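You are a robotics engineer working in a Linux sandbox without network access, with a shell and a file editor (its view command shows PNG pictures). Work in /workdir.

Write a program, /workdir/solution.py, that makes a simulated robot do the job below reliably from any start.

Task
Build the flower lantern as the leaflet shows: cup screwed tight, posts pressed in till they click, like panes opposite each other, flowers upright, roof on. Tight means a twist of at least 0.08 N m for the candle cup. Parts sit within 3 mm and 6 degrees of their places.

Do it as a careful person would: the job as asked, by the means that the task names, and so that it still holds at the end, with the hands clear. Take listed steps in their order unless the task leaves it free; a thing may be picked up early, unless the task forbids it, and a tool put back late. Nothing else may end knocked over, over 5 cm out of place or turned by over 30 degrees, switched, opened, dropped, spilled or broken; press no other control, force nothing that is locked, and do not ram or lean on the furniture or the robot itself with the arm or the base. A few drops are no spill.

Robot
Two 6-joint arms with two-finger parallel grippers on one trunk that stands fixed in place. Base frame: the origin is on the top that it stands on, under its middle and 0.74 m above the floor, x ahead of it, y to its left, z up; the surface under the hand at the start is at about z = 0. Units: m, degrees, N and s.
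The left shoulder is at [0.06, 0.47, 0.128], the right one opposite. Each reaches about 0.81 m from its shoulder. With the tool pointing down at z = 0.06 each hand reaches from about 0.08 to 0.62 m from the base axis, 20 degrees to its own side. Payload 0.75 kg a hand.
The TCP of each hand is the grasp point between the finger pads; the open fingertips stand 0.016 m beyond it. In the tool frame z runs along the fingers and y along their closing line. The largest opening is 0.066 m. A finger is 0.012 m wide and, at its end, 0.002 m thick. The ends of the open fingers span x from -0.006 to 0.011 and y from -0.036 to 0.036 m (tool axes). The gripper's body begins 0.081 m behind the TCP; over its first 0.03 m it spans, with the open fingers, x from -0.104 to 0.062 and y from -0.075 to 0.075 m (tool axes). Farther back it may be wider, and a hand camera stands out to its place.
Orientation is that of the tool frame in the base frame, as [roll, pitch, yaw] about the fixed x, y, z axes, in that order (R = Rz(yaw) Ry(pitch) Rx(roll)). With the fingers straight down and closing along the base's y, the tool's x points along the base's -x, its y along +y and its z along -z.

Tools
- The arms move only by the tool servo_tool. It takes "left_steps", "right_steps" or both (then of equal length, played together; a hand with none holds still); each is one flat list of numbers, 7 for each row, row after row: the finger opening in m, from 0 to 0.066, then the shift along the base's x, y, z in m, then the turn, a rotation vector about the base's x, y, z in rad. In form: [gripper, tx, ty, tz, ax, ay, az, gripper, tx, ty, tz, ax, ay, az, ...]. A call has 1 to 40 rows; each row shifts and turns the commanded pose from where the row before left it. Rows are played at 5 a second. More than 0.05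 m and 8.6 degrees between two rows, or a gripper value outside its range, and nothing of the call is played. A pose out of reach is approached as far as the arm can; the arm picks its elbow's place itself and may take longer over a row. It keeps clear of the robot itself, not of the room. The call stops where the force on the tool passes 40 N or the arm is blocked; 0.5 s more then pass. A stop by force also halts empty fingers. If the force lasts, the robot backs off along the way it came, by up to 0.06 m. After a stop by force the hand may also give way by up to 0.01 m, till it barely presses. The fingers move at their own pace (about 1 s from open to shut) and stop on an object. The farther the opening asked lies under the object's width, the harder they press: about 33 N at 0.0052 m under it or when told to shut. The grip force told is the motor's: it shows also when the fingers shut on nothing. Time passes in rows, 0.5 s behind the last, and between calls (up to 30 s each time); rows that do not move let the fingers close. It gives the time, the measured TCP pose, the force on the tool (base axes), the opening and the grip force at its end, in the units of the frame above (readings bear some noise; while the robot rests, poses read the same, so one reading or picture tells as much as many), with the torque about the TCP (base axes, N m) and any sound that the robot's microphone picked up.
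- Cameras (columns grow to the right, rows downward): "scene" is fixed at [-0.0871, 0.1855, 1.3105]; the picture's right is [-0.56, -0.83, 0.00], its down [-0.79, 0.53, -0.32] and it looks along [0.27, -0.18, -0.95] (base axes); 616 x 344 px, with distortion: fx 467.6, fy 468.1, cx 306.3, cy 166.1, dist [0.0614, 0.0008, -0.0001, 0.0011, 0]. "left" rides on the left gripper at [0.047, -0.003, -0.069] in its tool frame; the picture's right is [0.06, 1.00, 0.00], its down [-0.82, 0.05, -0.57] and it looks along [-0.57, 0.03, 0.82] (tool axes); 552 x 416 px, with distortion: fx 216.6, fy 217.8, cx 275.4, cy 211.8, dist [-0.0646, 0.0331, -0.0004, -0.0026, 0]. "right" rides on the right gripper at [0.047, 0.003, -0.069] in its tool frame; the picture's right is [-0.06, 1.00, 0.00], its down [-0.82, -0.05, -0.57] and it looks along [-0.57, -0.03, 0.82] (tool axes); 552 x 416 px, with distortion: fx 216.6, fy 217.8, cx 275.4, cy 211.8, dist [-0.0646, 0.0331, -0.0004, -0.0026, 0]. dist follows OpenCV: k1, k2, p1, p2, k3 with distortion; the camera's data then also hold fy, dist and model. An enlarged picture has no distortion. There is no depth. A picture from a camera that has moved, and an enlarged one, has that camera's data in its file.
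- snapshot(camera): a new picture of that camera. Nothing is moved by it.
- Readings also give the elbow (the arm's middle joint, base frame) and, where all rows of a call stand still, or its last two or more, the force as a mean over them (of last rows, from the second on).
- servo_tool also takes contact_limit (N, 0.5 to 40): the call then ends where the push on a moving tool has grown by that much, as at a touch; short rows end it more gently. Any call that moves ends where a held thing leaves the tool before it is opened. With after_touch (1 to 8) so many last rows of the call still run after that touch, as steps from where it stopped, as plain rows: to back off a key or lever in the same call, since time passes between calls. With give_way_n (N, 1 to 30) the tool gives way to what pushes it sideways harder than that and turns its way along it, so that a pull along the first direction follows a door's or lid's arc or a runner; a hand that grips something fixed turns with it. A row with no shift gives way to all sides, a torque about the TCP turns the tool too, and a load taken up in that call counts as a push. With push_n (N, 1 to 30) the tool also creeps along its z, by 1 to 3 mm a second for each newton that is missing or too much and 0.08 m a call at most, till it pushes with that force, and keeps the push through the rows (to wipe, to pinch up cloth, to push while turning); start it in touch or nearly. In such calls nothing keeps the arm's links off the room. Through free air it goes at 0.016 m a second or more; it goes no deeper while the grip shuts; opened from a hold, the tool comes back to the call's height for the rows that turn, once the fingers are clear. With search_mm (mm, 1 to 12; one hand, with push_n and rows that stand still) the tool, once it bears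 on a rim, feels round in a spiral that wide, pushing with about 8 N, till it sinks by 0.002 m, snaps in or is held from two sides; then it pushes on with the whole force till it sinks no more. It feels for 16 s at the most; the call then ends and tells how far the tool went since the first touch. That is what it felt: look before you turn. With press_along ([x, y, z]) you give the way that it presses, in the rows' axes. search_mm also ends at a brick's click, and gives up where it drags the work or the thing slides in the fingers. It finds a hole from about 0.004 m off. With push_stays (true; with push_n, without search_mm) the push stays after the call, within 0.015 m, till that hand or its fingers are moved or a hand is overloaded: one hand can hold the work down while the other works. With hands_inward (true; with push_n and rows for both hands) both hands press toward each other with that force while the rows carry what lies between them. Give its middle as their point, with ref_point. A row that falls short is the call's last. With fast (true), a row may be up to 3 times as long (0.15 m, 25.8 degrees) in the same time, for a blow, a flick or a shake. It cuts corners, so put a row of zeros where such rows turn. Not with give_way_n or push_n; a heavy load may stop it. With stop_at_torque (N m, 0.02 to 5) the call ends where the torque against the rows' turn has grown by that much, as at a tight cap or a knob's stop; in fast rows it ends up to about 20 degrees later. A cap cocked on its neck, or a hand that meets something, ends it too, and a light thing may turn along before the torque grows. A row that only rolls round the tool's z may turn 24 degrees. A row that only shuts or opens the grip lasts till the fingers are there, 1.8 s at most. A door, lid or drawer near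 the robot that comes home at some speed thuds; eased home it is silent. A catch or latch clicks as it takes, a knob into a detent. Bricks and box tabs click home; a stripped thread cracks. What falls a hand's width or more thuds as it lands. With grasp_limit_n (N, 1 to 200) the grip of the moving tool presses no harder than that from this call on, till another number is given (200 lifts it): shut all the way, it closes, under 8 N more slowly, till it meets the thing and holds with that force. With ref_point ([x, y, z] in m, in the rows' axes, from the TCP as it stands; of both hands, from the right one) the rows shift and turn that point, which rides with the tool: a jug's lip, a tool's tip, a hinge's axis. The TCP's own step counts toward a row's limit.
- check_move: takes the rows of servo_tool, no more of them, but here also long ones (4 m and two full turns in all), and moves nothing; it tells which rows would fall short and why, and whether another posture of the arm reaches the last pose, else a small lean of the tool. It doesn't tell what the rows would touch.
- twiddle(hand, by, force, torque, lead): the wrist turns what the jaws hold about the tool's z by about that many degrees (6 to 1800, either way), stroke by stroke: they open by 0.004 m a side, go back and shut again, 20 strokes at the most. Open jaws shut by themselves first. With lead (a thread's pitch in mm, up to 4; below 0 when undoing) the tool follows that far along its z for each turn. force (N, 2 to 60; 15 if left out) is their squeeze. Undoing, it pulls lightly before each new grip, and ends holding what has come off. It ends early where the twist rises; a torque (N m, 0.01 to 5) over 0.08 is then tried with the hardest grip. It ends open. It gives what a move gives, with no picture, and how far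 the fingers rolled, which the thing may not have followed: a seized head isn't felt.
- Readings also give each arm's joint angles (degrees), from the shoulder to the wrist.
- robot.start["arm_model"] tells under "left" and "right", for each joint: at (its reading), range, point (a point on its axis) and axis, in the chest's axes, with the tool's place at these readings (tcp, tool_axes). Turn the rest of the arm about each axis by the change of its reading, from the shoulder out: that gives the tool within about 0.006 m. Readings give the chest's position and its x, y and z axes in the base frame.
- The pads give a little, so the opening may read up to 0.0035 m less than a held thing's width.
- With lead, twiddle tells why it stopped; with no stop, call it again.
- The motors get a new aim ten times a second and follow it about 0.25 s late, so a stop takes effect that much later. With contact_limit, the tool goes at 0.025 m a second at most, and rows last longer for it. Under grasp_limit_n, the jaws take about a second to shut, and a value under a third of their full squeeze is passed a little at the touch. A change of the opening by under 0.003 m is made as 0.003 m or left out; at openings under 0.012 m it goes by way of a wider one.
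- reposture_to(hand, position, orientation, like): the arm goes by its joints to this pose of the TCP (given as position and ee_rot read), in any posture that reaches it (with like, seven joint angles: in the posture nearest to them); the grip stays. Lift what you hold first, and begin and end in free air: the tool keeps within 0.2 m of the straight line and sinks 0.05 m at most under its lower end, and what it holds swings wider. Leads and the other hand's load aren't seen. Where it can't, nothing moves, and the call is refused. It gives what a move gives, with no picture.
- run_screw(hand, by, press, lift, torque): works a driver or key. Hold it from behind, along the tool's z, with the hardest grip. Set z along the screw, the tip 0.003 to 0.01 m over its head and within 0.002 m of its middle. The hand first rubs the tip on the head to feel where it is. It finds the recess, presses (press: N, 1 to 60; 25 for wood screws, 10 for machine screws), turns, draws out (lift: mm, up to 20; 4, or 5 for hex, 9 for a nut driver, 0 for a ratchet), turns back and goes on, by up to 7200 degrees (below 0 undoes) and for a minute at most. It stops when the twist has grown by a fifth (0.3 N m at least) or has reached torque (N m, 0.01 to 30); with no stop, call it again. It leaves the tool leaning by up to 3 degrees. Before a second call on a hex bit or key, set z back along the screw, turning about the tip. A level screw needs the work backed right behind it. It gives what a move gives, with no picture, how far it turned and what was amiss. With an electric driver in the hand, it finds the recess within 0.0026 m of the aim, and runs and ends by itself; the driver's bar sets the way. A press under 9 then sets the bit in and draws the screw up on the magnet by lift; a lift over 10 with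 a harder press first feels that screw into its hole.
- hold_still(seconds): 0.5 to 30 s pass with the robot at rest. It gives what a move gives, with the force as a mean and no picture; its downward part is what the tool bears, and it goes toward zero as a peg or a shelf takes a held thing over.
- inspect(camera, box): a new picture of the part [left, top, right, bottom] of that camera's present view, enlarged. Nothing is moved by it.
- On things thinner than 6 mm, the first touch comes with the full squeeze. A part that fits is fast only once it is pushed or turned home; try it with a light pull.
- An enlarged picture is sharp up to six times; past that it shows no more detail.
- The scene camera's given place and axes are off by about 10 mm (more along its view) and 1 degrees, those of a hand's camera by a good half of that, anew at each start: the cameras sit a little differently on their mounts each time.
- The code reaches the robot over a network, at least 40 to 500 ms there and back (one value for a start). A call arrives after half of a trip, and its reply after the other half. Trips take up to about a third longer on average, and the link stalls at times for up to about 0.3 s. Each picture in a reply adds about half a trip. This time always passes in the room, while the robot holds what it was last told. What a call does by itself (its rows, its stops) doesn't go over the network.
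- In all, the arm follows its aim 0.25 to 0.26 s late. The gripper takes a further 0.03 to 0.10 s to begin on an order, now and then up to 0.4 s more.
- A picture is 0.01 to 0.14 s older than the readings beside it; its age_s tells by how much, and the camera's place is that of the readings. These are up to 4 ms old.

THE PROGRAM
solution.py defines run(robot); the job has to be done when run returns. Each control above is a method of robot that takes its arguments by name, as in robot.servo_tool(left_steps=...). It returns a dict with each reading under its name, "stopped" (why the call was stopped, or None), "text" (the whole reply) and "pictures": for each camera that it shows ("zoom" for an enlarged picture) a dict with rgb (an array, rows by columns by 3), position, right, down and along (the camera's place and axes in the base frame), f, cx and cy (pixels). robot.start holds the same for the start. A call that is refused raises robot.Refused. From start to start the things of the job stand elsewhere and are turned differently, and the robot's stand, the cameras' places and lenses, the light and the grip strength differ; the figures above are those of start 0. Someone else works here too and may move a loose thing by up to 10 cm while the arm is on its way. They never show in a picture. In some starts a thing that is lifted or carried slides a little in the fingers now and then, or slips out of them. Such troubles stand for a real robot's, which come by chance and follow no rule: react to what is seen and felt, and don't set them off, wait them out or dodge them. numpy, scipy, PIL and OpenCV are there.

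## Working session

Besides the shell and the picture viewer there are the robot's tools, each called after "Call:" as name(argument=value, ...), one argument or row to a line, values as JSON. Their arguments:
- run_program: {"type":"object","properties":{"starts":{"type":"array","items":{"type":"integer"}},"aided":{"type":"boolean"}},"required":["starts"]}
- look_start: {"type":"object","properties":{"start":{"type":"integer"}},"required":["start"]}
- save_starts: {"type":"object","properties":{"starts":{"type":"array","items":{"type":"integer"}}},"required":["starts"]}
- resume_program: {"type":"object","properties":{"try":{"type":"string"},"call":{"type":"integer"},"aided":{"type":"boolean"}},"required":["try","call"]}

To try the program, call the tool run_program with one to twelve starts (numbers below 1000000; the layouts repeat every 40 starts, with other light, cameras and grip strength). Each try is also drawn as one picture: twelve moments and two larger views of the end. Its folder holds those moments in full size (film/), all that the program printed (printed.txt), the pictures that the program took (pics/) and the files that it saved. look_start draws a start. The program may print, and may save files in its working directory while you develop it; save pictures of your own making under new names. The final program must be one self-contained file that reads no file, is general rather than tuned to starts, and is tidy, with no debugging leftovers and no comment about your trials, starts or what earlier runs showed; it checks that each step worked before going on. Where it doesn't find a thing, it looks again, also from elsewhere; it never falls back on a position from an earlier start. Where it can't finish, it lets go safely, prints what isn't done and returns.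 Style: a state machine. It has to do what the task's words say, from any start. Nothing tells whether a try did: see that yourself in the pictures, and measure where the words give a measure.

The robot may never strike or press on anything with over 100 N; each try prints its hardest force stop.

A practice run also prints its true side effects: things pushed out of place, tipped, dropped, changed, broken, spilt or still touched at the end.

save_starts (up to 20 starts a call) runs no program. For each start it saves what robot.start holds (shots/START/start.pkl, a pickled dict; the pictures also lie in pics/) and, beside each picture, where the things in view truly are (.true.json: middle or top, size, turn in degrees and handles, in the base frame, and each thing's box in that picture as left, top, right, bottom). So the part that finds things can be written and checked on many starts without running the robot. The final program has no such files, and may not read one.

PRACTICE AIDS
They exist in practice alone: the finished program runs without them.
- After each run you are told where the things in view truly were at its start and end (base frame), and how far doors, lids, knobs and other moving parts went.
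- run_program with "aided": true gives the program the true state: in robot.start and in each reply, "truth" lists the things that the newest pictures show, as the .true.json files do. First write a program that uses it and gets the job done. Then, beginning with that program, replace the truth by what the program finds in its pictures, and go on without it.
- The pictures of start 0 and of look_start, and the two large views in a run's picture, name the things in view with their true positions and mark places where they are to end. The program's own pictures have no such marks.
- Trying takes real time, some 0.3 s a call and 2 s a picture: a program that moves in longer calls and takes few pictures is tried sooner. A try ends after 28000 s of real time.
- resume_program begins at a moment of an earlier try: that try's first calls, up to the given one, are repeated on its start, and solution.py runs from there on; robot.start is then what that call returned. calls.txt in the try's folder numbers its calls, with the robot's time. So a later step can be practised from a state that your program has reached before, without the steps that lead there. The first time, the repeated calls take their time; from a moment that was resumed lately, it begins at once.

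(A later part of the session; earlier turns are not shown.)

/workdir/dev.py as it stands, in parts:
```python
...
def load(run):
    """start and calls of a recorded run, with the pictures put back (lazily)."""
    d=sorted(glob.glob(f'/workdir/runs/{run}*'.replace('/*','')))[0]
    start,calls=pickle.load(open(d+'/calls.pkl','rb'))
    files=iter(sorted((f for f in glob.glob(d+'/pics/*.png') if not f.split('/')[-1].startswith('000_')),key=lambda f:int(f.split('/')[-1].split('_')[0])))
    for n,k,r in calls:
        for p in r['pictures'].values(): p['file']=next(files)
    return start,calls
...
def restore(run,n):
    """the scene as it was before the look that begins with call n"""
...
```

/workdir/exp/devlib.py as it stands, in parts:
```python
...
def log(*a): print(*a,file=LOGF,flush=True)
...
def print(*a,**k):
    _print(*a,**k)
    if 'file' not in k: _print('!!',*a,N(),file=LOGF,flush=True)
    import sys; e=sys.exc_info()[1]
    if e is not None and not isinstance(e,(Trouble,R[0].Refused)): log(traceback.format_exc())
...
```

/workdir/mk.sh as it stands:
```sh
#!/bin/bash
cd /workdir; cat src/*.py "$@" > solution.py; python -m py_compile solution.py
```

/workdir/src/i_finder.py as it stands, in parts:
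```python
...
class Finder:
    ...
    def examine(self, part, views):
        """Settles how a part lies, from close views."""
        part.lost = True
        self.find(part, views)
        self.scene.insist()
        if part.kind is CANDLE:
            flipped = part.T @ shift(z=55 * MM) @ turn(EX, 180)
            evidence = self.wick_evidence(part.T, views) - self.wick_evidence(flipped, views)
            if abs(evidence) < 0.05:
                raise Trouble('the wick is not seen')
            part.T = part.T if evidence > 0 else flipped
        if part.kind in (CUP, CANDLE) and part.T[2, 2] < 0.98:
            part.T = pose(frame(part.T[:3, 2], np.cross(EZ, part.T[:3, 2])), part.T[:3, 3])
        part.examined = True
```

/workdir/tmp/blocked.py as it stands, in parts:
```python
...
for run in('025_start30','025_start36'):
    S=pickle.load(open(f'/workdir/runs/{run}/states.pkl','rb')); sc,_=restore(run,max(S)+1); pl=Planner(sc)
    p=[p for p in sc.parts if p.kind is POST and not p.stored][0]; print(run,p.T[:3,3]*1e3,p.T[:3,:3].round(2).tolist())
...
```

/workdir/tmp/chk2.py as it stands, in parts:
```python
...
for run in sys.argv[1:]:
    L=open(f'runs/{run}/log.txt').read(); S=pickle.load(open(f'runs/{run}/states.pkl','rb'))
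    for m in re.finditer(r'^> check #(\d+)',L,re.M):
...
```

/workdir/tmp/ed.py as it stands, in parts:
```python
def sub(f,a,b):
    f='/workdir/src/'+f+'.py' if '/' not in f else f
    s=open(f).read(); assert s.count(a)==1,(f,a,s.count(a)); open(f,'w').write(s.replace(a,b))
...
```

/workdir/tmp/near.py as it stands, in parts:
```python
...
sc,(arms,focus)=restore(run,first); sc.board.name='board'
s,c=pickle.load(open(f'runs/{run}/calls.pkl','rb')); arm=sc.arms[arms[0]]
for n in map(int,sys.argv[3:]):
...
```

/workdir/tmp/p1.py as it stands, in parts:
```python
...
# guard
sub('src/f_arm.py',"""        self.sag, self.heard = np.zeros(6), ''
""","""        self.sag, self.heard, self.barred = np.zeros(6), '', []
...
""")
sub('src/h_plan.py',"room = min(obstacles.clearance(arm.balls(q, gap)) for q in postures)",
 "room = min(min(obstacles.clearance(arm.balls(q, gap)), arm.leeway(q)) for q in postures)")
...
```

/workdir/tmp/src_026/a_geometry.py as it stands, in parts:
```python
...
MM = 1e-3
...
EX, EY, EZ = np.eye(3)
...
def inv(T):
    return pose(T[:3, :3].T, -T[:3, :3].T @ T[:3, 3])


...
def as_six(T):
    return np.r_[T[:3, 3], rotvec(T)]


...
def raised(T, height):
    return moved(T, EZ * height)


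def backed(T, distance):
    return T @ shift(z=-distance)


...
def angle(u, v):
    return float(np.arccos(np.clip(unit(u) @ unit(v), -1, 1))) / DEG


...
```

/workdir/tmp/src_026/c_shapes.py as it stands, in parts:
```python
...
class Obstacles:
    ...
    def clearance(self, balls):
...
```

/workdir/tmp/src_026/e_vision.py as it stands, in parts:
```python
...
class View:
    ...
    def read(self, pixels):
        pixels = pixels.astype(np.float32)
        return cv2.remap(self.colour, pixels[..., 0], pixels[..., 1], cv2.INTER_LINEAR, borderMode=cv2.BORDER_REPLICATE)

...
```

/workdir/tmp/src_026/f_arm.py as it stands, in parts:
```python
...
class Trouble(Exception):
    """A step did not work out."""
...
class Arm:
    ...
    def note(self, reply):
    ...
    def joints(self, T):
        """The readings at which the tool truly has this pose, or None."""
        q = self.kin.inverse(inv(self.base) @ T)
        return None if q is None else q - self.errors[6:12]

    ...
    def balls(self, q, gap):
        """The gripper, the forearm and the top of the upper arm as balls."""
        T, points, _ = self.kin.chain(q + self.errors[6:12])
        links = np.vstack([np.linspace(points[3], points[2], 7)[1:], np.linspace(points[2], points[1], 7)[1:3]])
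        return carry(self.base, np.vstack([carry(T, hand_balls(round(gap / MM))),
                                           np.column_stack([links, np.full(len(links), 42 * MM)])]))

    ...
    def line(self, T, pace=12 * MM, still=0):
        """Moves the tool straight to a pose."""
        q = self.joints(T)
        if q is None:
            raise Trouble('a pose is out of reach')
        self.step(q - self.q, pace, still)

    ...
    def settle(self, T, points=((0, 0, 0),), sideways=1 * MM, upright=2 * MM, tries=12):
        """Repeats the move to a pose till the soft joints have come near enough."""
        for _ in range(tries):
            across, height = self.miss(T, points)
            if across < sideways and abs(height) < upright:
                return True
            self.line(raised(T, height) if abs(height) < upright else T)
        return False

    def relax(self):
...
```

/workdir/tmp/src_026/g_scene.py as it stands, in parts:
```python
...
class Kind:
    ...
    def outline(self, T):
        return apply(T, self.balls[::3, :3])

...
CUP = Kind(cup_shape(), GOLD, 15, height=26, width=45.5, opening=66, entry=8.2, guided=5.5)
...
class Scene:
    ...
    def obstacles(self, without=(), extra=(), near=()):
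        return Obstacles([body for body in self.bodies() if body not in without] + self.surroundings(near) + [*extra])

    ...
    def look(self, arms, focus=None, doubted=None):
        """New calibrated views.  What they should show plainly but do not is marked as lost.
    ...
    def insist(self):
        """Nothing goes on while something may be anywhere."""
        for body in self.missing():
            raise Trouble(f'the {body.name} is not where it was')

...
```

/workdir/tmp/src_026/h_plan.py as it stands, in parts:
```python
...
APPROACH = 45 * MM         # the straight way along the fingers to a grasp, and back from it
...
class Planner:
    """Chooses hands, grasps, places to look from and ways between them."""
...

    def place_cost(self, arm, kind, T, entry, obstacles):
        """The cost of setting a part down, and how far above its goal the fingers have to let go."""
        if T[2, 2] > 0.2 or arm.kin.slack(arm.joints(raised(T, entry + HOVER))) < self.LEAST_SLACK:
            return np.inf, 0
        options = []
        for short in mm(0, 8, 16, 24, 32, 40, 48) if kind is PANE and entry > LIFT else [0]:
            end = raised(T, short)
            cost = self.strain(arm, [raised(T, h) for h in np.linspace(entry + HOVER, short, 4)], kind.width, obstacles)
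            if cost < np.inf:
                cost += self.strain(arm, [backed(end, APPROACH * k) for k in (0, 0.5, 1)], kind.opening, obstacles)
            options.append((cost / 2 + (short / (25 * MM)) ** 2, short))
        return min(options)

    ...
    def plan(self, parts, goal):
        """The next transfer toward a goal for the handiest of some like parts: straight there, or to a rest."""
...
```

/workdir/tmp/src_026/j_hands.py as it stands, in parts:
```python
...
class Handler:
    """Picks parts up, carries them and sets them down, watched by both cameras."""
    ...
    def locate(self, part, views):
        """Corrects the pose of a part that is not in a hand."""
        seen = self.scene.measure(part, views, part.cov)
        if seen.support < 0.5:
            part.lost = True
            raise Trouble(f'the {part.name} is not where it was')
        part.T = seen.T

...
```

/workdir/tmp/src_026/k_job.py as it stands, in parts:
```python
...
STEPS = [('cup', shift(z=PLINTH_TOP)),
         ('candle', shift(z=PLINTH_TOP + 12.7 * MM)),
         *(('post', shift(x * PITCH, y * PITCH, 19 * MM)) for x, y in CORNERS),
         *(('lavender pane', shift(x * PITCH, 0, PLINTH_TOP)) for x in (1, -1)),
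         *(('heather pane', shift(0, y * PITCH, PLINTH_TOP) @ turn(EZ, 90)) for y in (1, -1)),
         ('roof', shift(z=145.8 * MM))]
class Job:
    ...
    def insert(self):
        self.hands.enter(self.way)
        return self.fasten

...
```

```bash
cd /workdir; cat dev.py | head -80; cat exp/devlib.py | head -150
```

```text
import glob,pickle,json
for f in sorted(glob.glob('/workdir/src/*.py')): exec(compile(open(f).read(),f,'exec'))
np.set_printoptions(precision=3,suppress=True,linewidth=200)
def readpose(r,h): return pose(Rotation.from_euler('xyz',r[h+'_ee_rot'],degrees=True).as_matrix(),r[h+'_position'])
def campose(p):
    R=np.column_stack([p['right'],p['down'],p['along']]); u,_,v=np.linalg.svd(R)
    return pose(u@v,p['position'])
def draw(view,fit=None,bodies=(),hiders=(),sc=2,crop=None,gamma=0.7,mask=False):
    im=((view.rgb[:,:,::-1]/255.)**gamma*255).astype(np.uint8)
    if mask: im[view.blocked>0]=im[view.blocked>0]//2+np.array([60,0,0],np.uint8)
    im=cv2.resize(im,None,fx=sc,fy=sc,interpolation=cv2.INTER_CUBIC)
    def dot(p,c): cv2.circle(im,(int(((p[0]+.5)*sc-.5)*16),int(((p[1]+.5)*sc-.5)*16)),14,c,-1,cv2.LINE_AA,4)
    for b in bodies:
        for p in Match(view,b,hiders).at: dot(p,(255,255,0))
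    if fit is not None:
        for m in fit.matches:
            if m.view is view:
                for p,f in zip(view.project(apply(m.body.T,m.points)),m.found): dot(p,(0,255,0) if f else (0,0,255))
    if crop is not None: im=im[int(crop[1]*sc):int(crop[3]*sc),int(crop[0]*sc):int(crop[2]*sc)]
    return im
def tile(ims,cols,out='/workdir/tmp/m.png'):
    H=max(i.shape[0] for i in ims);W=max(i.shape[1] for i in ims)
    ims=[cv2.copyMakeBorder(i,0,H-i.shape[0],0,W-i.shape[1],0) for i in ims]
    while len(ims)%cols: ims.append(ims[0]*0)
    cv2.imwrite(out,np.vstack([np.hstack(ims[i:i+cols]) for i in range(0,len(ims),cols)]))
def mount(D,h):
    L=[l for l in D['log'] if l['tag'].startswith('finger') and l['cam']==h][:6]
    N=nudge(np.mean([as_six(inv(readpose(l['read'],h))@campose(l['pic'])) for l in D['log'] if l['cam']==h],0))
    eye=Body(None,N.copy(),spread(5*MM,0.6))
    Fit([(View(l['pic'],eye),Body(finger_shape(l['read'][h+'_finger_gap']),np.eye(4))) for l in L],[eye],tries=3000)
    return N,eye.T
def mask(v,M,gap):
    for s in(-1,1):
        for Q in finger_points(s,gap): v.block(apply(inv(M),Q),3*v.focal[0]/216)
def load(run):
    """start and calls of a recorded run, with the pictures put back (lazily)."""
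    d=sorted(glob.glob(f'/workdir/runs/{run}*'.replace('/*','')))[0]
    start,calls=pickle.load(open(d+'/calls.pkl','rb'))
    files=iter(sorted((f for f in glob.glob(d+'/pics/*.png') if not f.split('/')[-1].startswith('000_')),key=lambda f:int(f.split('/')[-1].split('_')[0])))
    for n,k,r in calls:
        for p in r['pictures'].values(): p['file']=next(files)
    return start,calls
def pic(calls,n): return cv2.imread(next(iter(calls[n-1][2]['pictures'].values()))['file'])
class Halt(BaseException): pass
class Replay:
    """gives back the recorded replies from call number first+1 on"""
    class Refused(Exception): pass
    def __init__(s,run,first=0,last=10**9):
        s.start,s.rec=load(run); s.n=first; s.last=last
    def __getattr__(s,name):
        def f(**k):
            if s.n>=min(s.last,len(s.rec)): raise Halt()
            n,k0,r=s.rec[s.n]; s.n+=1
            assert n==name,(s.n,n,name)
            if 'refused' in r: raise Replay.Refused(r['refused'])
            r=dict(r); r['pictures']={a:dict(p,rgb=cv2.imread(p['file'])[:,:,::-1].copy()) for a,p in r['pictures'].items()}
            return r
        return f
def restore(run,n):
    """the scene as it was before the look that begins with call n"""
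    d=sorted(glob.glob(f'/workdir/runs/{run}*'.replace('/*','')))[0]; S=pickle.load(open(d+'/states.pkl','rb'))[n-1]
    robot=Replay(run); Arm.take_command=lambda s:None; sc=Scene(robot); robot.n=n-1
    sc.board=Body(board_shape(),S['board']); sc.lantern=Body(plinth_shape(),*S['lantern'])
    for k,d in S['parts']:
        p=Part([CUP,CANDLE,POST,PANE,ROOF][k],''); p.__dict__.update(d); sc.parts.append(p)
    for p in sc.parts:
        if p.seat is not None: sc.set_seat(p,p.seat)
    for a,v in zip(sc.arms,S['arms']):
        a.__dict__.update(v); a.held=None if v['held'] is None else sc.parts[v['held']]
    return sc,S['args']


# ---------------------------------------------------------------- DEV
import pickle,time,copy,traceback
np.set_printoptions(precision=2,suppress=True,linewidth=200)
T0=time.time()
LOGF=open('log.txt','w'); R=[None]
def log(*a): print(*a,file=LOGF,flush=True)
def N(): return '#%d'%len(R[0].calls)
def six(T): return (as_six(T)*[1e3,1e3,1e3,57.3,57.3,57.3]).round(1).tolist()
class Rec:
    def __init__(s,robot): s.r=robot; s.start=robot.start; s.Refused=robot.Refused; s.calls=[]; s.last=robot.start
    def __getattr__(s,name):
        def f(**k):
            try: r=getattr(s.r,name)(**k)
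            except s.Refused as e: s.calls.append((name,k,dict(refused=str(e),pictures={}))); raise
            c=dict(r); c['pictures']={n:{a:b for a,b in p.items() if a!='rgb'} for n,p in r.get('pictures',{}).items()}
            s.calls.append((name,k,c))
            if 'time' in r and 'left_position' in r: s.last=r
            extra=[(a,b) for a,b in r.items() if a in('heard',) or 'reach' in a or 'short' in a]
            if r.get('stopped') or extra: log('   ',N(),name,'STOP '+str(r.get('stopped'))[:200] if r.get('stopped') else '',str(extra)[:150])
            return r
        return f
    def save(s): pickle.dump((s.start,s.calls),open('calls.pkl','wb')); pickle.dump(STATES,open('states.pkl','wb')); log('cpu',round(time.process_time()),'wall',round(time.time()-T0))
def wrap(cls,name,after=None,before=None):
    f=getattr(cls,name)
    @functools.wraps(f)
    def g(s,*a,**k):
        if before: before(s,*a,**k)
        r=f(s,*a,**k)
        if after: after(r,s,*a,**k)
        return r
    setattr(cls,name,g)
TRACE=[None,None,[]]
def _trace(r,s,*a,**k):
    if TRACE[0] is not None and s.held:
        o=inv(TRACE[1].goal(TRACE[0]))@s.tool@s.grip; TRACE[2].append('%.1f,%.1f,%.1f|%.0f'%(*(o[:3,3]*1e3),s.push))
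wrap(Arm,'play',_trace)
def traced(name):
    f=getattr(Handler,name)
    def g(s,way,*a,**k):
        TRACE[:]=[way,s,[]]; r='exc'
        try: r=f(s,way,*a,**k); return r
        finally: log('  ',name,N(),r,' '.join(TRACE[2][-2 if name=='hover' else 0:]),'(%d)'%len(TRACE[2])); TRACE[0]=None
    setattr(Handler,name,g)
for n in('sink','press','hover'): traced(n)
QUIET=[0]
def quiet(cls,name):
    f=getattr(cls,name)
    def g(*a,**k):
        QUIET[0]+=1
        try: return f(*a,**k)
        finally: QUIET[0]-=1
    setattr(cls,name,g)
quiet(Finder,'best_fit'); quiet(Finder,'find_lantern'); quiet(Finder,'survey')
_measure=Scene.measure
def measure(s,part,views,cov,T=None,tries=1500,**k):
    T0=part.T if T is None else T; b=_measure(s,part,views,cov,T,tries,**k)
    if not QUIET[0] and (tries!=400 or b.support<0.55): log('   measure' if tries!=400 else '   LOW',getattr(part,'name','lantern'),N(),six(inv(T0)@b.T),'sup %.2f n %.0f'%(b.support,b.count))
    return b
Scene.measure=measure
wrap(Scene,'calibrate',lambda f,s,*a,**k:QUIET[0] or log('   calib',N(),*['%s %.1f/%.1f %d/%d'%(e.arm.hand[0],apart(p,e.T)[0]*1e3,apart(p,e.T)[1],*f.seen_by(e)) for e,p in zip(f.free[:-1],f.prior)],'pl %.2f'%f.support.get(s.lantern,0),[six(inv(s.board.T)@s.lantern.T)[i] for i in(0,1,5)]))
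wrap(Finder,'best_fit',lambda b,s,p,*a:log('   found',p.name,N(),b and '%s tilt %.0f sup %.2f/%d score %.2f'%(b.T[:3,3]*1e3,angle(b.T[:3,2],EZ),b.support,b.count,b.score)))
wrap(Finder,'survey',lambda v,s,*a:log('survey',six(s.scene.board.T),[len(a.sightings) for a in s.scene.arms],''.join(p.name[0] for p in s.scene.parts[4:8])))
wrap(Finder,'wick_evidence',lambda r,*a:log('   wick %.2f'%r))
wrap(Handler,'tighten',lambda r,*a:log('   twist',r))
wrap(Handler,'screw_stroke',lambda r,s,w:log('   stroke',N(),r,'z %.1f'%(w.part.T[2,3]*1e3-30.4),'push',w.arm.push,'twist',w.arm.twist,'gap %.1f'%(w.arm.gap*1e3)))
wrap(Handler,'pick',lambda r,s,w:log('   picked',N(),'gap %.1f'%(w.arm.gap*1e3),'grip',R[0].last[w.arm.hand+'_grasp_force']))
wrap(Scene,'set_seat',before=lambda s,p,seat:log('RESULT',p.name,N(),six(inv(s.lantern.T@seat)@p.T)))
for n in('survey','search','carry','set_down','insert','screw','press','lower','check','finish','recover','give_up'): wrap(Job,n,before=lambda s,n=n:log('>',n,N(),'t',R[0].last['time']))
wrap(Job,'fetch',before=lambda s:log('== fetch',N(),s.way.part.name,s.way.arm.hand,'direct' if s.way.seat is not None else 'rest','cost %.1f tilt %.0f short %.0f'%(s.way.cost,angle(s.way.grasp[:3,2],-EZ),s.way.short*1e3)))
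_print=print
def print(*a,**k):
    _print(*a,**k)
    if 'file' not in k: _print('!!',*a,N(),file=LOGF,flush=True)
    import sys; e=sys.exc_info()[1]
    if e is not None and not isinstance(e,(Trouble,R[0].Refused)): log(traceback.format_exc())
STATES={}
def _state(s,arms,focus=None):
    STATES[len(R[0].calls)]=copy.deepcopy(dict(board=s.board.T,lantern=(s.lantern.T,s.lantern.cov),parts=[([CUP,CANDLE,POST,PANE,ROOF].index(p.kind),{k:v for k,v in p.__dict__.items() if k not in('kind','shape')}) for p in s.parts],
          arms=[dict({k:v for k,v in a.__dict__.items() if k not in('robot','kin','held','sightings')},held=None if a.held is None else s.parts.index(a.held)) for a in s.arms],args=([s.arms.index(a) for a in arms],focus)))
    for v,a in zip(STATES[len(R[0].calls)]['arms'],s.arms): v['sightings']=list(a.sightings)
wrap(Scene,'shoot',before=_state)
def run(robot):
    R[0]=robot=Rec(robot)
    try: Job(robot).run()
    except Exception: log(traceback.format_exc()); raise
    finally: robot.save()
```

```bash
cd /workdir; cat > tmp/room.py <<'EOF'
import sys; sys.path.insert(0,'/workdir')
from dev import *
import re
run=sys.argv[1]
S=pickle.load(open(f'runs/{run}/states.pkl','rb'))
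s,c=pickle.load(open(f'runs/{run}/calls.pkl','rb'))
# for each pick: state at last look before, and the pose at which fingers were shut
L=open(f'runs/{run}/log.txt').read().split('\n'); out=[]
for i,l in enumerate(L):
    m=re.match(r'\s+picked #(\d+)',l)
    if not m: continue
    n=int(m.group(1)); f=[x for x in L[:i] if x.startswith('== fetch')][-1]
    first=min(k for k in S if k>n)+1
    sc,_=restore(run,first); arm=sc.arms[0 if ' left ' in f else 1]
    part=arm.held
    if part is None: continue
    # bodies as at the look before the pick
    sc0,_=restore(run,max(k for k in S if k<n)+1); p0=sc0.parts[sc.parts.index(part)]
    arm.note(c[n-2][2])
    O=sc0.obstacles([p0],near=[p0.T[:3,3]])
    out.append('%s %.1f'%(part.name[:4],O.clearance(arm.balls(arm.q,part.kind.opening))*1e3))
print(run,' '.join(out))
EOF
for s in 61 41 54; do OMP_NUM_THREADS=1 python tmp/room.py 026_start$s; done; cat src/g_scene.py | sed -n 1,110p
```

```text
026_start61 cup 4.5 cup 8.8 cand 28.5 post 27.3 post 37.0 post 61.9 post 83.8 lave 14.2 lave 56.3 heat 32.0 heat 60.0 roof 42.8
026_start41 cup 9.2 cand 21.3 post 14.6 post 15.6 post 15.4 post 81.3 lave 34.7 lave 58.3 heat 16.3 heat 66.6 roof 41.9
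026_start54 cup 3.9 cand 21.3 post 17.3 post 60.4 post 14.8 post 83.8 lave 56.0 lave 20.0 heat 17.7 heat 65.2 roof 42.2


# ---------------------------------------------------------------- the scene

class Colour:
    """A material's look: its redness and yellowness, how widely they vary, and its range of lightness."""

    def __init__(self, hue, width, lightness=(15, 256)):
        self.hue, self.width, self.lightness = np.array(hue), np.array(width), lightness

    def likeness(self, colours):
        lit = (colours[:, 0] > self.lightness[0]) & (colours[:, 0] < self.lightness[1])
        return lit * np.exp(-0.5 * (((colours[:, 1:] - self.hue) / self.width) ** 2).sum(1))


GREY = Colour((0.03, 0.02), (0.08, 0.06), (40, 160))
GREEN = Colour((0.0, 0.14), (0.05, 0.08))
BROWN = Colour((0.53, 0.39), (0.14, 0.11), (15, 125))
GOLD = Colour((0.46, 0.72), (0.2, 0.13))
YELLOW = Colour((0.16, 0.56), (0.17, 0.14), (100, 256))
WHITE = Colour((0.04, 0.04), (0.08, 0.06), (100, 256))
PALE = Colour((0.12, 0.01), (0.15, 0.07), (100, 256))


class Kind:
    """What the parts of one kind have in common.

    width is their size between the fingers and opening that of the fingers round them.  At the height entry
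    over its seat a part can first touch the lantern, and below the height guided it is surely on its way in.
    It looks the same when turned about its z by the angle symmetry.
    """

    def __init__(self, shape, colour, symmetry, height, width, opening, entry, guided):
        self.shape, self.colour, self.symmetry = shape, colour, symmetry
        self.height, self.width, self.opening, self.entry, self.guided = mm(height, width, opening, entry, guided)
        self.balls = np.column_stack([shape.table[::11, :3], np.zeros(len(shape.table[::11]))])

    def fits(self, gap):
        """Whether fingers that have shut to this gap hold such a part."""
        return max(self.width - 5 * MM, 1 * MM) < gap < self.width + 2.5 * MM

    def is_started(self, T, goal):
        """Whether a part at pose T is in its seat, though maybe not home."""
        x, y, z = apply(inv(goal), T[:3, 3])
        return np.hypot(x, y) < 4 * MM and z < self.guided and T[2, 2] > 0.99

    def outline(self, T):
        return apply(T, self.balls[::3, :3])

    def copies(self, T):
        return [T @ turn(EZ, about) for about in range(0, 360, self.symmetry)]


CUP = Kind(cup_shape(), GOLD, 15, height=26, width=45.5, opening=66, entry=8.2, guided=5.5)
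CANDLE = Kind(candle_shape(), YELLOW, 15, height=56, width=38, opening=62, entry=13.5, guided=8)
POST = Kind(post_shape(), BROWN, 90, height=139, width=16, opening=38, entry=11.5, guided=8)
PANE = Kind(pane_shape(), PALE, 180, height=112, width=3, opening=22, entry=130, guided=105)
ROOF = Kind(roof_shape(), BROWN, 180, height=58, width=16, opening=42, entry=12.2, guided=7)


class Part(Body):
    """A part of the lantern: lost, stored in the rack or a stand, loose, or fitted at its seat."""

    def __init__(self, kind, name, T=None):
        super().__init__(kind.shape, T, spread(mm(1, 1, 0.3), np.array([1, 1, 1.5])), name)
        self.kind, self.seat, self.store = kind, None, T
        self.stored = self.examined = T is not None


class Scene:
    """All that is known of the things on the table, kept up to date from the hand cameras.

    The body lantern is the plinth with all that has been fitted to it.
    """

    CREEP = spread(mm(0.2, 0.2, 0.02), np.array([0.01, 0.01, 0.15]))

    def __init__(self, robot):
        self.arms = [Arm(robot, 'left'), Arm(robot, 'right')]
        self.board = self.lantern = None
        self.parts, self.leaflets = [], []

    def jolt(self):
        """Notes that the lantern, which stands loose, may have been pushed."""
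        self.lantern.cov = spread(mm(2, 2, 0.02), np.array([0.01, 0.01, 2.5]))

    def other(self, arm):
        return self.arms[arm is self.arms[0]]

    def set_seat(self, part, seat):
        """Makes a part one with the lantern, or takes it out again if seat is None."""
        if seat is None:
            part.T = self.lantern.T @ part.seat
        part.seat, self.lantern.shape = seat, plinth_shape()
        for fitted in self.parts:
            if fitted.seat is not None:
                self.lantern.shape.attach(fitted.shape, fitted.seat, edges=fitted.kind is POST)

    def is_over_board(self, point):
        return (np.abs(apply(inv(self.board.T), point)[:2]) < BOARD_HALF).all()

    def bodies(self):
        for arm in self.arms:
            if arm.held:
                arm.held.T = arm.tool @ arm.grip
        return [body for body in (self.board, self.lantern, *(part for part in self.parts if part.seat is None))
                if body and (body is self.board or not body.lost)]

    def surroundings(self, near=()):
        """The table, the robot's own feet, the leaflets, and the zone of the neighbouring work to the left.
```

```bash
cd /workdir; cat > tmp/r61.py <<'EOF'
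import sys; sys.path.insert(0,'/workdir')
from dev import *
run='026_start61'
sc,(arms,focus)=restore(run,73)
pl=Planner(sc); cup=[p for p in sc.parts if p.kind is CUP][0]
way,direct=pl.plan([cup],sc.lantern.T@STEPS[0][1]); arm=way.arm
def room(T): 
    O=sc.obstacles([cup],near=[cup.T[:3,3]])
    return [round(O.clearance(arm.balls(arm.joints(backed(T,k*APPROACH)),cup.kind.opening))*1e3,1) for k in(1,.5,.25,0)]
print(way.cost,angle(way.grasp[:3,2],-EZ),room(cup.T@way.grasp),(cup.T@way.grasp)[:3,3]*1e3)
s,c=pickle.load(open(f'runs/{run}/calls.pkl','rb')); arm.note(c[71][2])
views=sc.look([arm],CUP.outline(cup.T),doubted=cup); Handler(sc,pl).locate(cup,views)
print(room(cup.T@way.grasp),(cup.T@way.grasp)[:3,3]*1e3)
for n in (76,77,78,79,80):
    arm.note(c[n-1][2]); print(n,as_six(inv(cup.T@way.grasp)@arm.tool)*[1e3,1e3,1e3,57.3,57.3,57.3])
way,direct=pl.plan([cup],sc.lantern.T@STEPS[0][1]); arm=way.arm
print(way.cost,angle(way.grasp[:3,2],-EZ),room(cup.T@way.grasp),(cup.T@way.grasp)[:3,3]*1e3)
EOF
OMP_NUM_THREADS=1 python tmp/r61.py
```

```text
4.746520489815773 31.474948889341533 [13.0, 7.5, 6.9, 3.6] [203.827 473.861  32.703]
[7.3, -0.4, 2.0, 2.1] [203.702 473.667  31.56 ]
76 [ -3.055   0.751 -36.424  -0.047  -0.788  -0.214]
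77 [ -1.055  -0.339 -33.63   -0.286  -0.22    0.183]
78 [  1.428   1.068 -22.306  -0.028   0.288   0.182]
79 [ -6.142  -1.944 -16.882   0.438  -1.932   2.085]
80 [ -6.079  -2.595 -17.085   0.336  -2.166   2.515]
4.174066045723516 26.805957118747514 [12.1, 6.2, 6.2, 5.3] [202.922 474.318  31.715]
```

```bash
cd /workdir; cat > tmp/e30.py <<'EOF'
from ed import *
sub('f_arm.py','''                return True
            self.line(raised(T, height)''','''                return True
            if height > upright and self.push > 25:
                raise Trouble(f'the {self.hand} hand has come down on something')
            self.line(raised(T, height)''')
sub('h_plan.py','''    def place_cost(self''','''    def still_free(self, way):
        """Whether the hand still gets to its grasp without a touch, now that the part has been seen from near by."""
        arm, part = way.arm, way.part
        obstacles = self.scene.obstacles([part], near=[part.T[:3, 3]])
        postures = [arm.joints(backed(part.T @ way.grasp, share * APPROACH)) for share in (0.5, 0)]
        return all(q is not None and obstacles.clearance(arm.balls(q, part.kind.opening)) > 1 * MM for q in postures)

    def place_cost(self''')
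sub('j_hands.py','''        self.scene.insist()
        T = part.T @ way.grasp
''','''        self.scene.insist()
        if not self.planner.still_free(way):
            raise Trouble(f'the grasp planned for the {part.name} is too tight')
        T = part.T @ way.grasp
''')
EOF
cat tmp/ed.py; cd tmp && python e30.py; cd ..; diff -r src tmp/src_026; cat src/i_finder.py
```

```text
def sub(f,a,b):
    f='/workdir/src/'+f+'.py' if '/' not in f else f
    s=open(f).read(); assert s.count(a)==1,(f,a,s.count(a)); open(f,'w').write(s.replace(a,b))
def between(f,a,b,new):
    f='/workdir/src/'+f+'.py' if '/' not in f else f; s=open(f).read(); i=s.index(a); j=s.index(b,i); open(f,'w').write(s[:i]+new+s[j:])


# ---------------------------------------------------------------- finding things

class Finder:
    """Finds the board and the parts: by their colour first, and then exactly by their edges."""

    # For the left arm, and mirrored for the right one: the point looked at, the camera's place and its roll.
    LOOKOUTS = [(mm(120, 220, 0), mm(200, 320, 370), 30), (mm(150, 120, 0), mm(300, 200, 350), 0),
                (mm(300, 0, 0), mm(360, 220, 340), -30), (mm(300, 0, 0), mm(200, 200, 360), 30),
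                (mm(300, 200, 0), mm(150, 240, 330), 0), (mm(460, 250, 0), mm(360, 280, 380), 0),
                (mm(320, 250, 0), mm(240, 300, 380), 0)]
    FINGER_OPENINGS = {2: 45 * MM, 3: 25 * MM, 4: OPEN, 6: OPEN}    # lookouts with an enlarged picture of the fingers
    CELL = 5 * MM
    GRID = np.stack(np.meshgrid(np.arange(-0.06, 0.7, CELL), np.arange(-0.62, 0.62, CELL), indexing='ij'), -1)

    def __init__(self, scene, planner):
        self.scene, self.planner = scene, planner

    def lookouts(self, arm, attempt=0):
        """Postures high over the table from which all of an arm's side is seen; other ones for each attempt."""
        side = np.sign(arm.kin.shoulder[1])
        aside = mm(-15, 25, -10) * (0, 1, -1)[attempt % 3]
        for target, place, roll in self.LOOKOUTS:
            target, sight = target * (1, side, 1), (target - place - aside) * (1, side, 1)
            yield target, arm.joints(self.planner.aim_camera(arm, target, sight, norm(sight), roll * side))

    def tour(self, arm, attempt):
        """Takes a picture at each lookout, and finds the camera's mount from the fingers that they show."""
        shots, fingers = [], []
        for k, (_, q) in enumerate(self.lookouts(arm, attempt)):
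            arm.opening = OPEN
            arm.follow([q])
            shots.append((arm, arm.picture(), arm.q, arm.gap))
            fingers.append(shots[-1][1::2])
            if k in self.FINGER_OPENINGS:
                if self.FINGER_OPENINGS[k] != OPEN:
                    arm.set_fingers(self.FINGER_OPENINGS[k])
                height, width = shots[-1][1]['rgb'].shape[:2]
                fingers.append((arm.picture([width / 4, height * 0.36, width * 3 / 4, height * 0.86]), arm.gap))
        arm.follow([self.planner.home(arm)])
        eye = Body(None, arm.told_mount, spread(5 * MM, 0.6))
        Fit([(View(picture, eye), Body(finger_shape(gap), np.eye(4))) for picture, gap in fingers], [eye], tries=3000)
        arm.seen_mount = eye.T
        return shots

    def colour_map(self, views, colour, height):
        """How well each cell of the grid has a colour, at a height over the table.  Known parts don't count."""
        points = np.column_stack([self.GRID.reshape(-1, 2), np.full(self.GRID[..., 0].size, height)])
        hiders = self.scene.bodies()
        alike = [part for part in self.scene.parts if part in hiders and part.kind.colour is colour]
        total, count = np.zeros(len(points)), np.zeros(len(points))
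        for view in views:
            eye = view.eye.T[:3, 3]
            behind = eye + (points - eye) * eye[2] / (eye[2] - height)
            shown = view.shows(points, hiders) & view.shows(behind, alike) & (unit(points - eye)[:, 2] < -0.5)
            total[shown] += colour.likeness(view.colours(points[shown]))
            count += shown
        return (total / (count + 0.3)).reshape(self.GRID.shape[:2])

    def spots(self, likeness, radius):
        """The middles of the three fullest patches of a colour map."""
        cells = radius / self.CELL
        fullness, found = cv2.GaussianBlur(likeness, (0, 0), 0.5 * cells), []
        while len(found) < 3 and fullness.max() > 0.05:
            middle = self.GRID[np.unravel_index(fullness.argmax(), fullness.shape)]
            for _ in range(5):
                near = np.linalg.norm(self.GRID - middle, axis=2) < 1.3 * radius
                middle = np.average(self.GRID[near], axis=0, weights=likeness[near] ** 2 + 1e-9)
            fullness[near] = 0
            fullness[np.unravel_index(fullness.argmax(), fullness.shape)] = 0
            found.append(middle)
        return found

    def guess_board(self, views):
        """The plinth is the grey patch in front of the robot, and the felt lies round it."""
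        in_front = (np.abs(self.GRID - (0.32, 0)) < (0.2, 0.3)).all(2)
        spots = self.spots(self.colour_map(views, GREY, PLINTH_TOP) * in_front, 65 * MM)
        if not spots:
            raise Trouble('the plinth is not seen')
        felt = self.colour_map(views, GREEN, BOARD_TOP)
        poses = [shift(*spots[0]) @ turn(EZ, about) for about in range(-30, 31)]
        return max(poses, key=lambda T: felt[(np.abs((self.GRID - T[:2, 3]) @ T[:2, :2]) < BOARD_HALF).all(2)].sum())

    def survey(self, attempt):
        """Finds the board with all that is stored on it and calibrates the arms.  Gives the views taken."""
        scene = self.scene
        scene.board, scene.lantern, scene.parts = None, None, []
        for arm in scene.arms:
            arm.forget()
            arm.follow([self.planner.home(arm)])
        shots = [shot for arm in scene.arms for shot in self.tour(arm, attempt)]

        def views():
            return (arm.view(picture, arm.eye(q), gap) for arm, picture, q, gap in shots)

        T = self.guess_board(list(views()))
        scene.board = Body(board_shape(), T, name='board')
        scene.lantern = Body(plinth_shape(), T, scene.CREEP, 'plinth')
        scene.parts = [Part(POST, 'post', T @ shift(*place, BOARD_TOP)) for place in RACK_PLACES]
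        scene.parts += [Part(PANE, 'pane', T @ shift(*place, BOARD_TOP)) for place in STAND_PLACES]
        scene.parts += [Part(ROOF, 'roof'), Part(CANDLE, 'candle'), Part(CUP, 'cup')]
        for arm in scene.arms:
            trials = [(scene.try_calibration(view), view) for view in views() if view.eye.arm is arm]
            scene.calibrate([max(trials, key=lambda trial: trial[0])[1]], tries=10000)
        for view in views():
            scene.calibrate([view], tries=4000)
        calibrated = list(views())
        for arm in scene.arms:
            arm.sightings = []
        for view in calibrated:
            scene.calibrate([view])
        if min(len(arm.sightings) for arm in scene.arms) < 5:
            raise Trouble('the board is not seen well enough')
        self.name_panes(calibrated)
        scene.leaflets = self.find_leaflets(calibrated)
        return calibrated

    def name_panes(self, views):
        """The two bluer panes are the lavender ones."""
        def warmth(pane):
            points = apply(pane.T, mm(*itertools.product([0], range(-36, 37, 4), range(40, 105, 4))))
            hiders = [body for body in self.scene.bodies() if body is not pane]
            facing = [view for view in views if abs(unit(points.mean(0) - view.eye.T[:3, 3]) @ pane.T[:3, 0]) > 0.2]
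            colours = [colour for view in facing for colour in view.colours(points)[view.shows(points, hiders)]]
            if len(colours) < 100:
                raise Trouble('a pane is not seen')
            return np.array(colours)[:, 1:].mean()

        for rank, pane in enumerate(sorted((part for part in self.scene.parts if part.kind is PANE), key=warmth)):
            pane.name = 'lavender pane' if rank < 2 else 'heather pane'

    def find_leaflets(self, views):
        """The white patches behind the board, with the wall behind them."""
        board = self.scene.board.T
        behind = (self.GRID - board[:2, 3]) @ board[:2, 0] > BOARD_HALF[0] + 8 * MM
        white = ((self.colour_map(views, WHITE, 0) > 0.35) & behind).astype(np.uint8)
        white = cv2.morphologyEx(white, cv2.MORPH_OPEN, np.ones((3, 9), np.uint8)) > 0
        if not white[:, np.abs(self.GRID[0, :, 1] - board[1, 3]) < 0.1].any():
            raise Trouble('the leaflet is not seen')
        foot = self.GRID[white][:, 0].min()
        columns = (white & (self.GRID[..., 0] < foot + 70 * MM)).any(0)
        labels, count = label(binary_closing(np.pad(columns, 12), np.ones(12))[12:-12])
        leaflets = [leaflet_body(foot + 0.12, -1, 1)]
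        for k in range(1, count + 1):
            cells = self.GRID[white & (labels == k)]
            (front, right), left = cells.min(0) - 8 * MM, cells[:, 1].max() + 8 * MM
            leaflets.append(leaflet_body(front, min(right, left - 0.44) if right < board[1, 3] else right, left))
        return leaflets

    def resting_poses(self, kind, spot):
        """The ways in which a part can lie with its middle over a spot."""
        on_board = self.scene.is_over_board((*spot, 0))
        tilts, step = {CUP: ((0, 35, 80), 45), CANDLE: ((0, 90), 30), POST: ((0,), 30), PANE: ((90,), 20),
                       ROOF: ((0,), 15)}[kind]
        for tilt in tilts:
            for about in range(0, 360 if tilt else max(kind.symmetry, step), step):
                T = turn(EZ, about) @ turn(EY, tilt) @ shift(z=-kind.height / 2)
                yield moved(T, (*spot, on_board * BOARD_TOP - kind.outline(T)[:, 2].min()))

    def fallen_posts(self, views):
        """Poses of a post along the three plainest brown bars.  It may lie across other things, or partly hidden."""
        offsets, heights = self.GRID[:25, :25] - self.GRID[12, 12], mm(8, 19, 28, 36)
        maps = [self.colour_map(views, BROWN, height) ** 2 for height in heights]
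        bars, ridges = [], []
        for (height, likeness), about in itertools.product(zip(heights, maps), range(0, 180, 6)):
            T = shift(z=height) @ turn(EZ, about)
            along, across = offsets @ T[:2, 0] / (57 * MM), offsets @ T[:2, 1] / (9 * MM)
            bars.append(T)
            ridges.append(cv2.filter2D(likeness, -1, (abs(along) < 1) * (1 - across ** 2) * np.exp(-across ** 2 / 2)))
        ridges = np.array(ridges)
        for _ in range(3):
            k, *cell = np.unravel_index(ridges.argmax(), ridges.shape)
            T = shift(*self.GRID[tuple(cell)]) @ bars[k]
            ridges[:, (np.abs((self.GRID - T[:2, 3]) @ T[:2, :2]) < mm(100, 20)).all(2)] = 0
            for end, off in itertools.product((90, -90), np.arange(-48, 49, 12) * MM):
                yield T @ turn(EY, end) @ shift(z=off - POST.height / 2)

    def pin_evidence(self, post, T, views):
        """How plainly a post at this pose shows its brass pin, up to 1; negative if it would reach into something."""
        others = [body for body in self.scene.bodies() if body is not post]
        core = carry(T, mm(*((0, 0, z, 4) for z in range(25, 126, 10))))
        if Obstacles(others + self.scene.leaflets).clearance(core) < 0:
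            return -1.0
        pin = apply(T, mm((0, 0, 130), (0, 0, 133), (0, 0, 136)))
        yellowness = np.concatenate([view.colours(pin)[view.shows(pin, others), 2] for view in views])
        return np.clip((yellowness - 0.38) / 0.15, 0, 1).sum() / (len(yellowness) + 1)

    def wick_evidence(self, T, views):
        """Positive if the top face of a candle at this pose has a pale wick in it, negative if it is seen bare."""
        ring = np.array([turn(EZ, about)[:3, 0] for about in range(0, 360, 15)])
        face = apply(T, ring * 6 * MM + mm(0, 0, 55.5))
        middle = apply(T, np.vstack([ring * radius * MM + mm(0, 0, 57.5) for radius in (0, 0.7, 1.4, 2.1, 2.8)]))
        evidence = 0.0
        for view in views:
            sight = view.eye.T[:3, 3] - face.mean(0)
            if unit(sight) @ T[:3, 2] > 0.3 and view.focal[0] / norm(sight) > 2 / MM and view.shows(middle).all():
                wax, palest = np.percentile(view.colours(face)[:, 2], 35), np.sort(view.colours(middle)[:, 2])[3]
                evidence += (0.82 * wax - palest) * (wax > 0.25)
        return evidence

    def best_fit(self, part, poses, views):
        """The best of the fits that begin at some poses, or None if none shows the part's edges and colour."""
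        kind, best = part.kind, None
        middle = shift(z=kind.height / 2)
        doubt = spread_about(middle, spread(5.5 * MM, np.array([3, 3, 7]) if kind is ROOF else 10))
        inside = 0.7 * kind.outline(inv(middle))
        for T in poses:
            place = (T @ middle)[None, :3, 3]
            near = sorted((view for view in views if view.shows(place)[0]),
                          key=lambda view: norm(view.eye.T[:3, 3] - place) / view.focal[0])[:4]
            seen = self.scene.measure(part, near, doubt, T, tries=1000)
            if seen.support > 0.35:
                seen = self.scene.measure(part, near, spread_about(middle, spread(1 * MM, 2)), seen.T, lenient=True)
            if seen.count > 20 and seen.support > 0.55:
                points = apply(seen.T @ middle, inside)
                colours = np.vstack([view.colours(points)[view.shows(points)] for view in near])
                fill = kind.colour.likeness(colours).mean()
                seen.score = seen.support + min(fill, 0.4) + 0.06 * (seen.T[2, 2] > 0.98)
                pin = self.pin_evidence(part, seen.T, near) if kind is POST else 0
                seen.score += 0.3 * pin
                if fill > 0.2 and pin >= 0 and (best is None or seen.score > best.score):
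                    best = seen
        return best

    def find(self, body, views):
        """Looks for a lost thing anywhere in some calibrated views."""
        if body is self.scene.board:
            return self.find_board(views)
        if body is self.scene.lantern:
            return self.find_lantern(views)
        kind = body.kind
        radius = np.linalg.norm(kind.balls[:, :3] - EZ * kind.height / 2, axis=1).max()
        poses = [T for T in (body.T, body.store) if T is not None]
        for height in mm(25, 45) if kind is CANDLE else mm(22):
            for spot in self.spots(self.colour_map(views, kind.colour, height), 0.8 * radius):
                poses += self.resting_poses(kind, spot)
        if kind is POST:
            poses += self.fallen_posts(views)
        seen = self.best_fit(body, poses, views)
        if seen:
            ends = [(0, 0, 0), EZ * kind.height]
            if body.T is None or np.abs(apply(seen.T, ends) - apply(body.T, ends)).max() > 5 * MM:
                body.examined, body.alarms = False, 0
            body.T, body.cov, body.lost, body.stored = seen.T, spread(2 * MM, 3), False, False

    def find_board(self, views):
        """Finds the board where it has slid to, with all that stands on it."""
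        scene = self.scene
        doubts = [spread(mm(far, far, 0.02), np.array([0.01, 0.01, far / 4])) for far in (4, 12, 30)]
        fits = [scene.measure(scene.board, views, doubt, tries=6000) for doubt in doubts]
        best = max(fits, key=lambda seen: seen.support)
        if best.support > 0.6 and best.count > 200:
            slide = best.T @ inv(scene.board.T)
            for body in [body for body in scene.bodies() if scene.is_over_board(body.T[:3, 3])]:
                body.T = slide @ body.T
            for part in scene.parts:
                part.store = None if part.store is None else slide @ part.store
            scene.board.lost = False
            scene.jolt()

    def find_lantern(self, views):
        lantern = self.scene.lantern
        spots = [lantern.T[:2, 3], *self.spots(self.colour_map(views, GREY, PLINTH_TOP), 65 * MM)]
        doubt = spread(mm(10, 10, 0.02), np.array([0.01, 0.01, 7]))
        fits = [self.scene.measure(lantern, views, doubt, pose(lantern.T[:3, :3], (*spot, 0)) @ turn(EZ, about))
                for spot in spots for about in range(-45, 45, 15)]
        best = max(fits, key=lambda seen: seen.support * (seen.count > 100))
        if best.support > 0.6 and best.count > 100:
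            lantern.alarms *= apart(lantern.T, best.T)[0] < 5 * MM
            lantern.T, lantern.lost = best.T, False
            self.scene.jolt()

    def examine(self, part, views):
        """Settles how a part lies, from close views."""
        part.lost = True
        self.find(part, views)
        self.scene.insist()
        if part.kind is CANDLE:
            flipped = part.T @ shift(z=55 * MM) @ turn(EX, 180)
            evidence = self.wick_evidence(part.T, views) - self.wick_evidence(flipped, views)
            if abs(evidence) < 0.05:
                raise Trouble('the wick is not seen')
            part.T = part.T if evidence > 0 else flipped
        if part.kind in (CUP, CANDLE) and part.T[2, 2] < 0.98:
            part.T = pose(frame(part.T[:3, 2], np.cross(EZ, part.T[:3, 2])), part.T[:3, 3])
        part.examined = TrueTraceback (most recent call last):
  File "/workdir/tmp/e30.py", line 2, in <module>
    sub('f_arm.py','''                return True
    ~~~^^^^^^^^^^^^^^^^^^^^^^^^^^^^^^^^^^^^^^^^^^
                self.line(raised(T, height)''','''                return True
                ^^^^^^^^^^^^^^^^^^^^^^^^^^^^^^^^^^^^^^^^^^^^^^^^^^^^^^^^^^^^^
                if height > upright and self.push > 25:
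                ^^^^^^^^^^^^^^^^^^^^^^^^^^^^^^^^^^^^^^^
                    raise Trouble(f'the {self.hand} hand has come down on something')
                    ^^^^^^^^^^^^^^^^^^^^^^^^^^^^^^^^^^^^^^^^^^^^^^^^^^^^^^^^^^^^^^^^^
                self.line(raised(T, height)''')
                ^^^^^^^^^^^^^^^^^^^^^^^^^^^^^^^
  File "/workdir/tmp/ed.py", line 3, in sub
    s=open(f).read(); assert s.count(a)==1,(f,a,s.count(a)); open(f,'w').write(s.replace(a,b))
      ~~~~^^^
FileNotFoundError: [Errno 2] No such file or directory: '/workdir/src/f_arm.py.py'
```

```bash
cd /workdir; sed -i "s/\.py','''/','''/" tmp/e30.py; cd tmp && python e30.py; cd ..; diff -r src tmp/src_026; ./mk.sh; python tmp/lint.py; wc solution.py; grep -n -i -E "debug|trial|pickle|open\(|import |print\(|start[ s]*[0-9]|run[s ]" solution.py | cut -c1-170; ls shots | head -50 | tr '\n' ' '
```

```text
diff -r src/f_arm.py tmp/src_026/f_arm.py
247,248d246
<             if height > upright and self.push > 25:
<                 raise Trouble(f'the {self.hand} hand has come down on something')
diff -r src/h_plan.py tmp/src_026/h_plan.py
82,88d81
<     def still_free(self, way):
<         """Whether the hand still gets to its grasp without a touch, now that the part has been seen from near by."""
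<         arm, part = way.arm, way.part
<         obstacles = self.scene.obstacles([part], near=[part.T[:3, 3]])
<         postures = [arm.joints(backed(part.T @ way.grasp, share * APPROACH)) for share in (0.5, 0)]
<         return all(q is not None and obstacles.clearance(arm.balls(q, part.kind.opening)) > 1 * MM for q in postures)
< 
diff -r src/j_hands.py tmp/src_026/j_hands.py
71,72d70
<         if not self.planner.still_free(way):
<             raise Trouble(f'the grasp planned for the {part.name} is too tight')
attrs never read set()
funcs never called []
2292 lines
  2291  13582 109277 solution.py
7:import functools
8:import itertools
10:import cv2
11:import numpy as np
12:from scipy.ndimage import binary_closing, label
13:from scipy.spatial.distance import cdist
14:from scipy.spatial.transform import Rotation
346:            off, run = (eye - a) - height * axis, ray - rise[:, None] * axis
347:            qa, qb = (run ** 2).sum(1) + 1e-15, run @ off
1615:            trials = [(scene.try_calibration(view), view) for view in views() if view.eye.arm is arm]
1616:            scene.calibrate([max(trials, key=lambda trial: trial[0])[1]], tries=10000)
2091:                print(f'Setback in "{state.__name__}": {trouble}')
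2094:        print('Not done: ' + ', '.join(name for name, _ in self.steps) if self.steps else 'The lantern is built.')
2236:        print(f'The {part.name} is in place.')
2287:                print(f'While giving up: {trouble}')
0 1 10 11 12 13 14 15 16 17 18 19 2 20 21 22 23 24 25 26 27 28 29 3 30 31 32 33 34 35 36 37 38 39 4 5 6 7 8 9 
```

```bash
cd /workdir; sed -n 1,45p src/a_geometry.py; ls runs/026_start61 runs/026_start61/film; cat shots/0/pics/000_scene.true.json 2>/dev/null | head -c 2500
```

```text
"""Builds the flower lantern with two arms, guided by the hand cameras.

Every part is found by fitting its edges to pictures.  The same fits calibrate the arms as the job
goes on.  A planner picks the hand and the grasp for each part, and a state machine works through the
leaflet's steps and checks each of them.  Lengths are in metres, poses are 4 x 4 matrices.
"""
import functools
import itertools

import cv2
import numpy as np
from scipy.ndimage import binary_closing, label
from scipy.spatial.distance import cdist
from scipy.spatial.transform import Rotation

MM = 1e-3
DEG = np.pi / 180
EX, EY, EZ = np.eye(3)


# ---------------------------------------------------------------- poses

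def unit(v):
    v = np.asarray(v, float)
    return v / (np.linalg.norm(v, axis=-1, keepdims=True) + 1e-12)


def norm(v):
    return float(np.linalg.norm(v))


def pose(rotation=None, position=None):
    T = np.eye(4)
    if rotation is not None:
        T[:3, :3] = rotation
    if position is not None:
        T[:3, 3] = position
    return T


def shift(x=0.0, y=0.0, z=0.0):
    return pose(position=(x, y, z))


def rodrigues(vector):
runs/026_start61:
calls.pkl
calls.txt
film
film.png
log.txt
pics
printed.txt
solution.py
states.pkl

runs/026_start61/film:
00_0s.png
01_39s.png
02_78s.png
03_138s.png
04_244s.png
05_348s.png
06_449s.png
07_630s.png
08_874s.png
09_1079s.png
10_1270s.png
11_1433s.png
{"time_s": 0.0, "things": [{"name": "lantern plinth", "centre": [0.296, -0.027, 0.025], "size": [0.13, 0.13, 0.028], "yaw": -101.0, "tilt": 0, "foot_top_z": [0.011, 0.039], "box": [274, 142, 331, 198]}, {"name": "beeswax candle", "centre": [0.144, 0.207, 0.019], "size": [0.038, 0.038, 0.064], "yaw": 78.0, "tilt": 90, "foot_top_z": [-0.004, 0.041], "box": [250, 244, 269, 268]}, {"name": "lavender pane", "centre": [0.325, -0.19, 0.067], "size": [0.087, 0.003, 0.112], "yaw": -101.0, "tilt": 0, "foot_top_z": [0.011, 0.123], "box": [330, 115, 360, 141]}, {"name": "heather pane", "centre": [0.301, -0.313, 0.067], "size": [0.087, 0.003, 0.112], "yaw": -101.0, "tilt": 0, "foot_top_z": [0.011, 0.123], "box": [368, 101, 401, 127]}, {"name": "heather pane", "centre": [0.207, -0.167, 0.067], "size": [0.087, 0.003, 0.112], "yaw": -101.0, "tilt": 0, "foot_top_z": [0.011, 0.123], "box": [345, 153, 378, 177]}, {"name": "lavender pane", "centre": [0.183, -0.289, 0.067], "size": [0.087, 0.003, 0.112], "yaw": -101.0, "tilt": 0, "foot_top_z": [0.011, 0.123], "box": [384, 137, 419, 162]}, {"name":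 "lantern roof", "centre": [0.386, 0.139, 0.04], "size": [0.13, 0.13, 0.058], "yaw": -101.0, "tilt": 0, "foot_top_z": [0.011, 0.069], "box": [221, 147, 267, 202]}, {"name": "candle cup", "centre": [0.448, 0.311, 0.014], "size": [0.046, 0.046, 0.026], "yaw": 148.0, "tilt": 3, "foot_top_z": [-0.001, 0.029], "box": [167, 178, 185, 195]}, {"name": "grooved post", "centre": [0.273, 0.289, 0.081], "size": [0.016, 0.016, 0.139], "yaw": -101.0, "tilt": 0, "foot_top_z": [0.011, 0.15], "box": [199, 221, 215, 237]}, {"name": "grooved post", "centre": [0.332, 0.277, 0.081], "size": [0.016, 0.016, 0.139], "yaw": -101.0, "tilt": 0, "foot_top_z": [0.011, 0.15], "box": [200, 206, 209, 217]}, {"name": "grooved post", "centre": [0.39, 0.266, 0.081], "size": [0.016, 0.016, 0.139], "yaw": -101.0, "tilt": 0, "foot_top_z": [0.011, 0.15]}, {"name": "grooved post", "centre": [0.449, 0.254, 0.081], "size": [0.016, 0.016, 0.139], "yaw": -101.0, "tilt": 0, "foot_top_z": [0.011, 0.15], "box": [180, 160, 190, 176]}, {"name": "flower lantern work board", "centre": [0.296, -0.027, 0.014], "size": [0.68, 0.28, 0.027], "yaw": -101.0, "tilt": 0, "foot_top_z": [0.0, 0.027], "box": [179, 94, 428, 258]}, {"name": "purple square bead", "centre": [0.303, 0.45, 0.024], "size": [0.036, 0.036, 0.026], "yaw": -42.0, "tilt": 0, "foot_top_z": [0.011, 0.037], "box": [145, 247, 159, 260]}, {"name": "flower lantern leaflet", "centr
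```

```bash
cd /workdir; python - <<'EOF'
import json,glob,collections
c=collections.Counter()
for f in glob.glob('shots/*/pics/000_scene.true.json'):
    for t in json.load(open(f))['things']:
        if 'pane' in t['name']: c[(t['name'],t['tilt'])]+=1
print(c)
EOF
cp solution.py tmp/final_027.py; rm -rf tmp/src_027; cp -r src tmp/src_027; md5sum solution.py; tail -5 solution.py
```

```text
Counter({('lavender pane', 0): 80, ('heather pane', 0): 80})
7148534032b77bbfb7cd4f04489ddb28  solution.py
                print(f'While giving up: {trouble}')


def run(robot):
    Job(robot).run()
```

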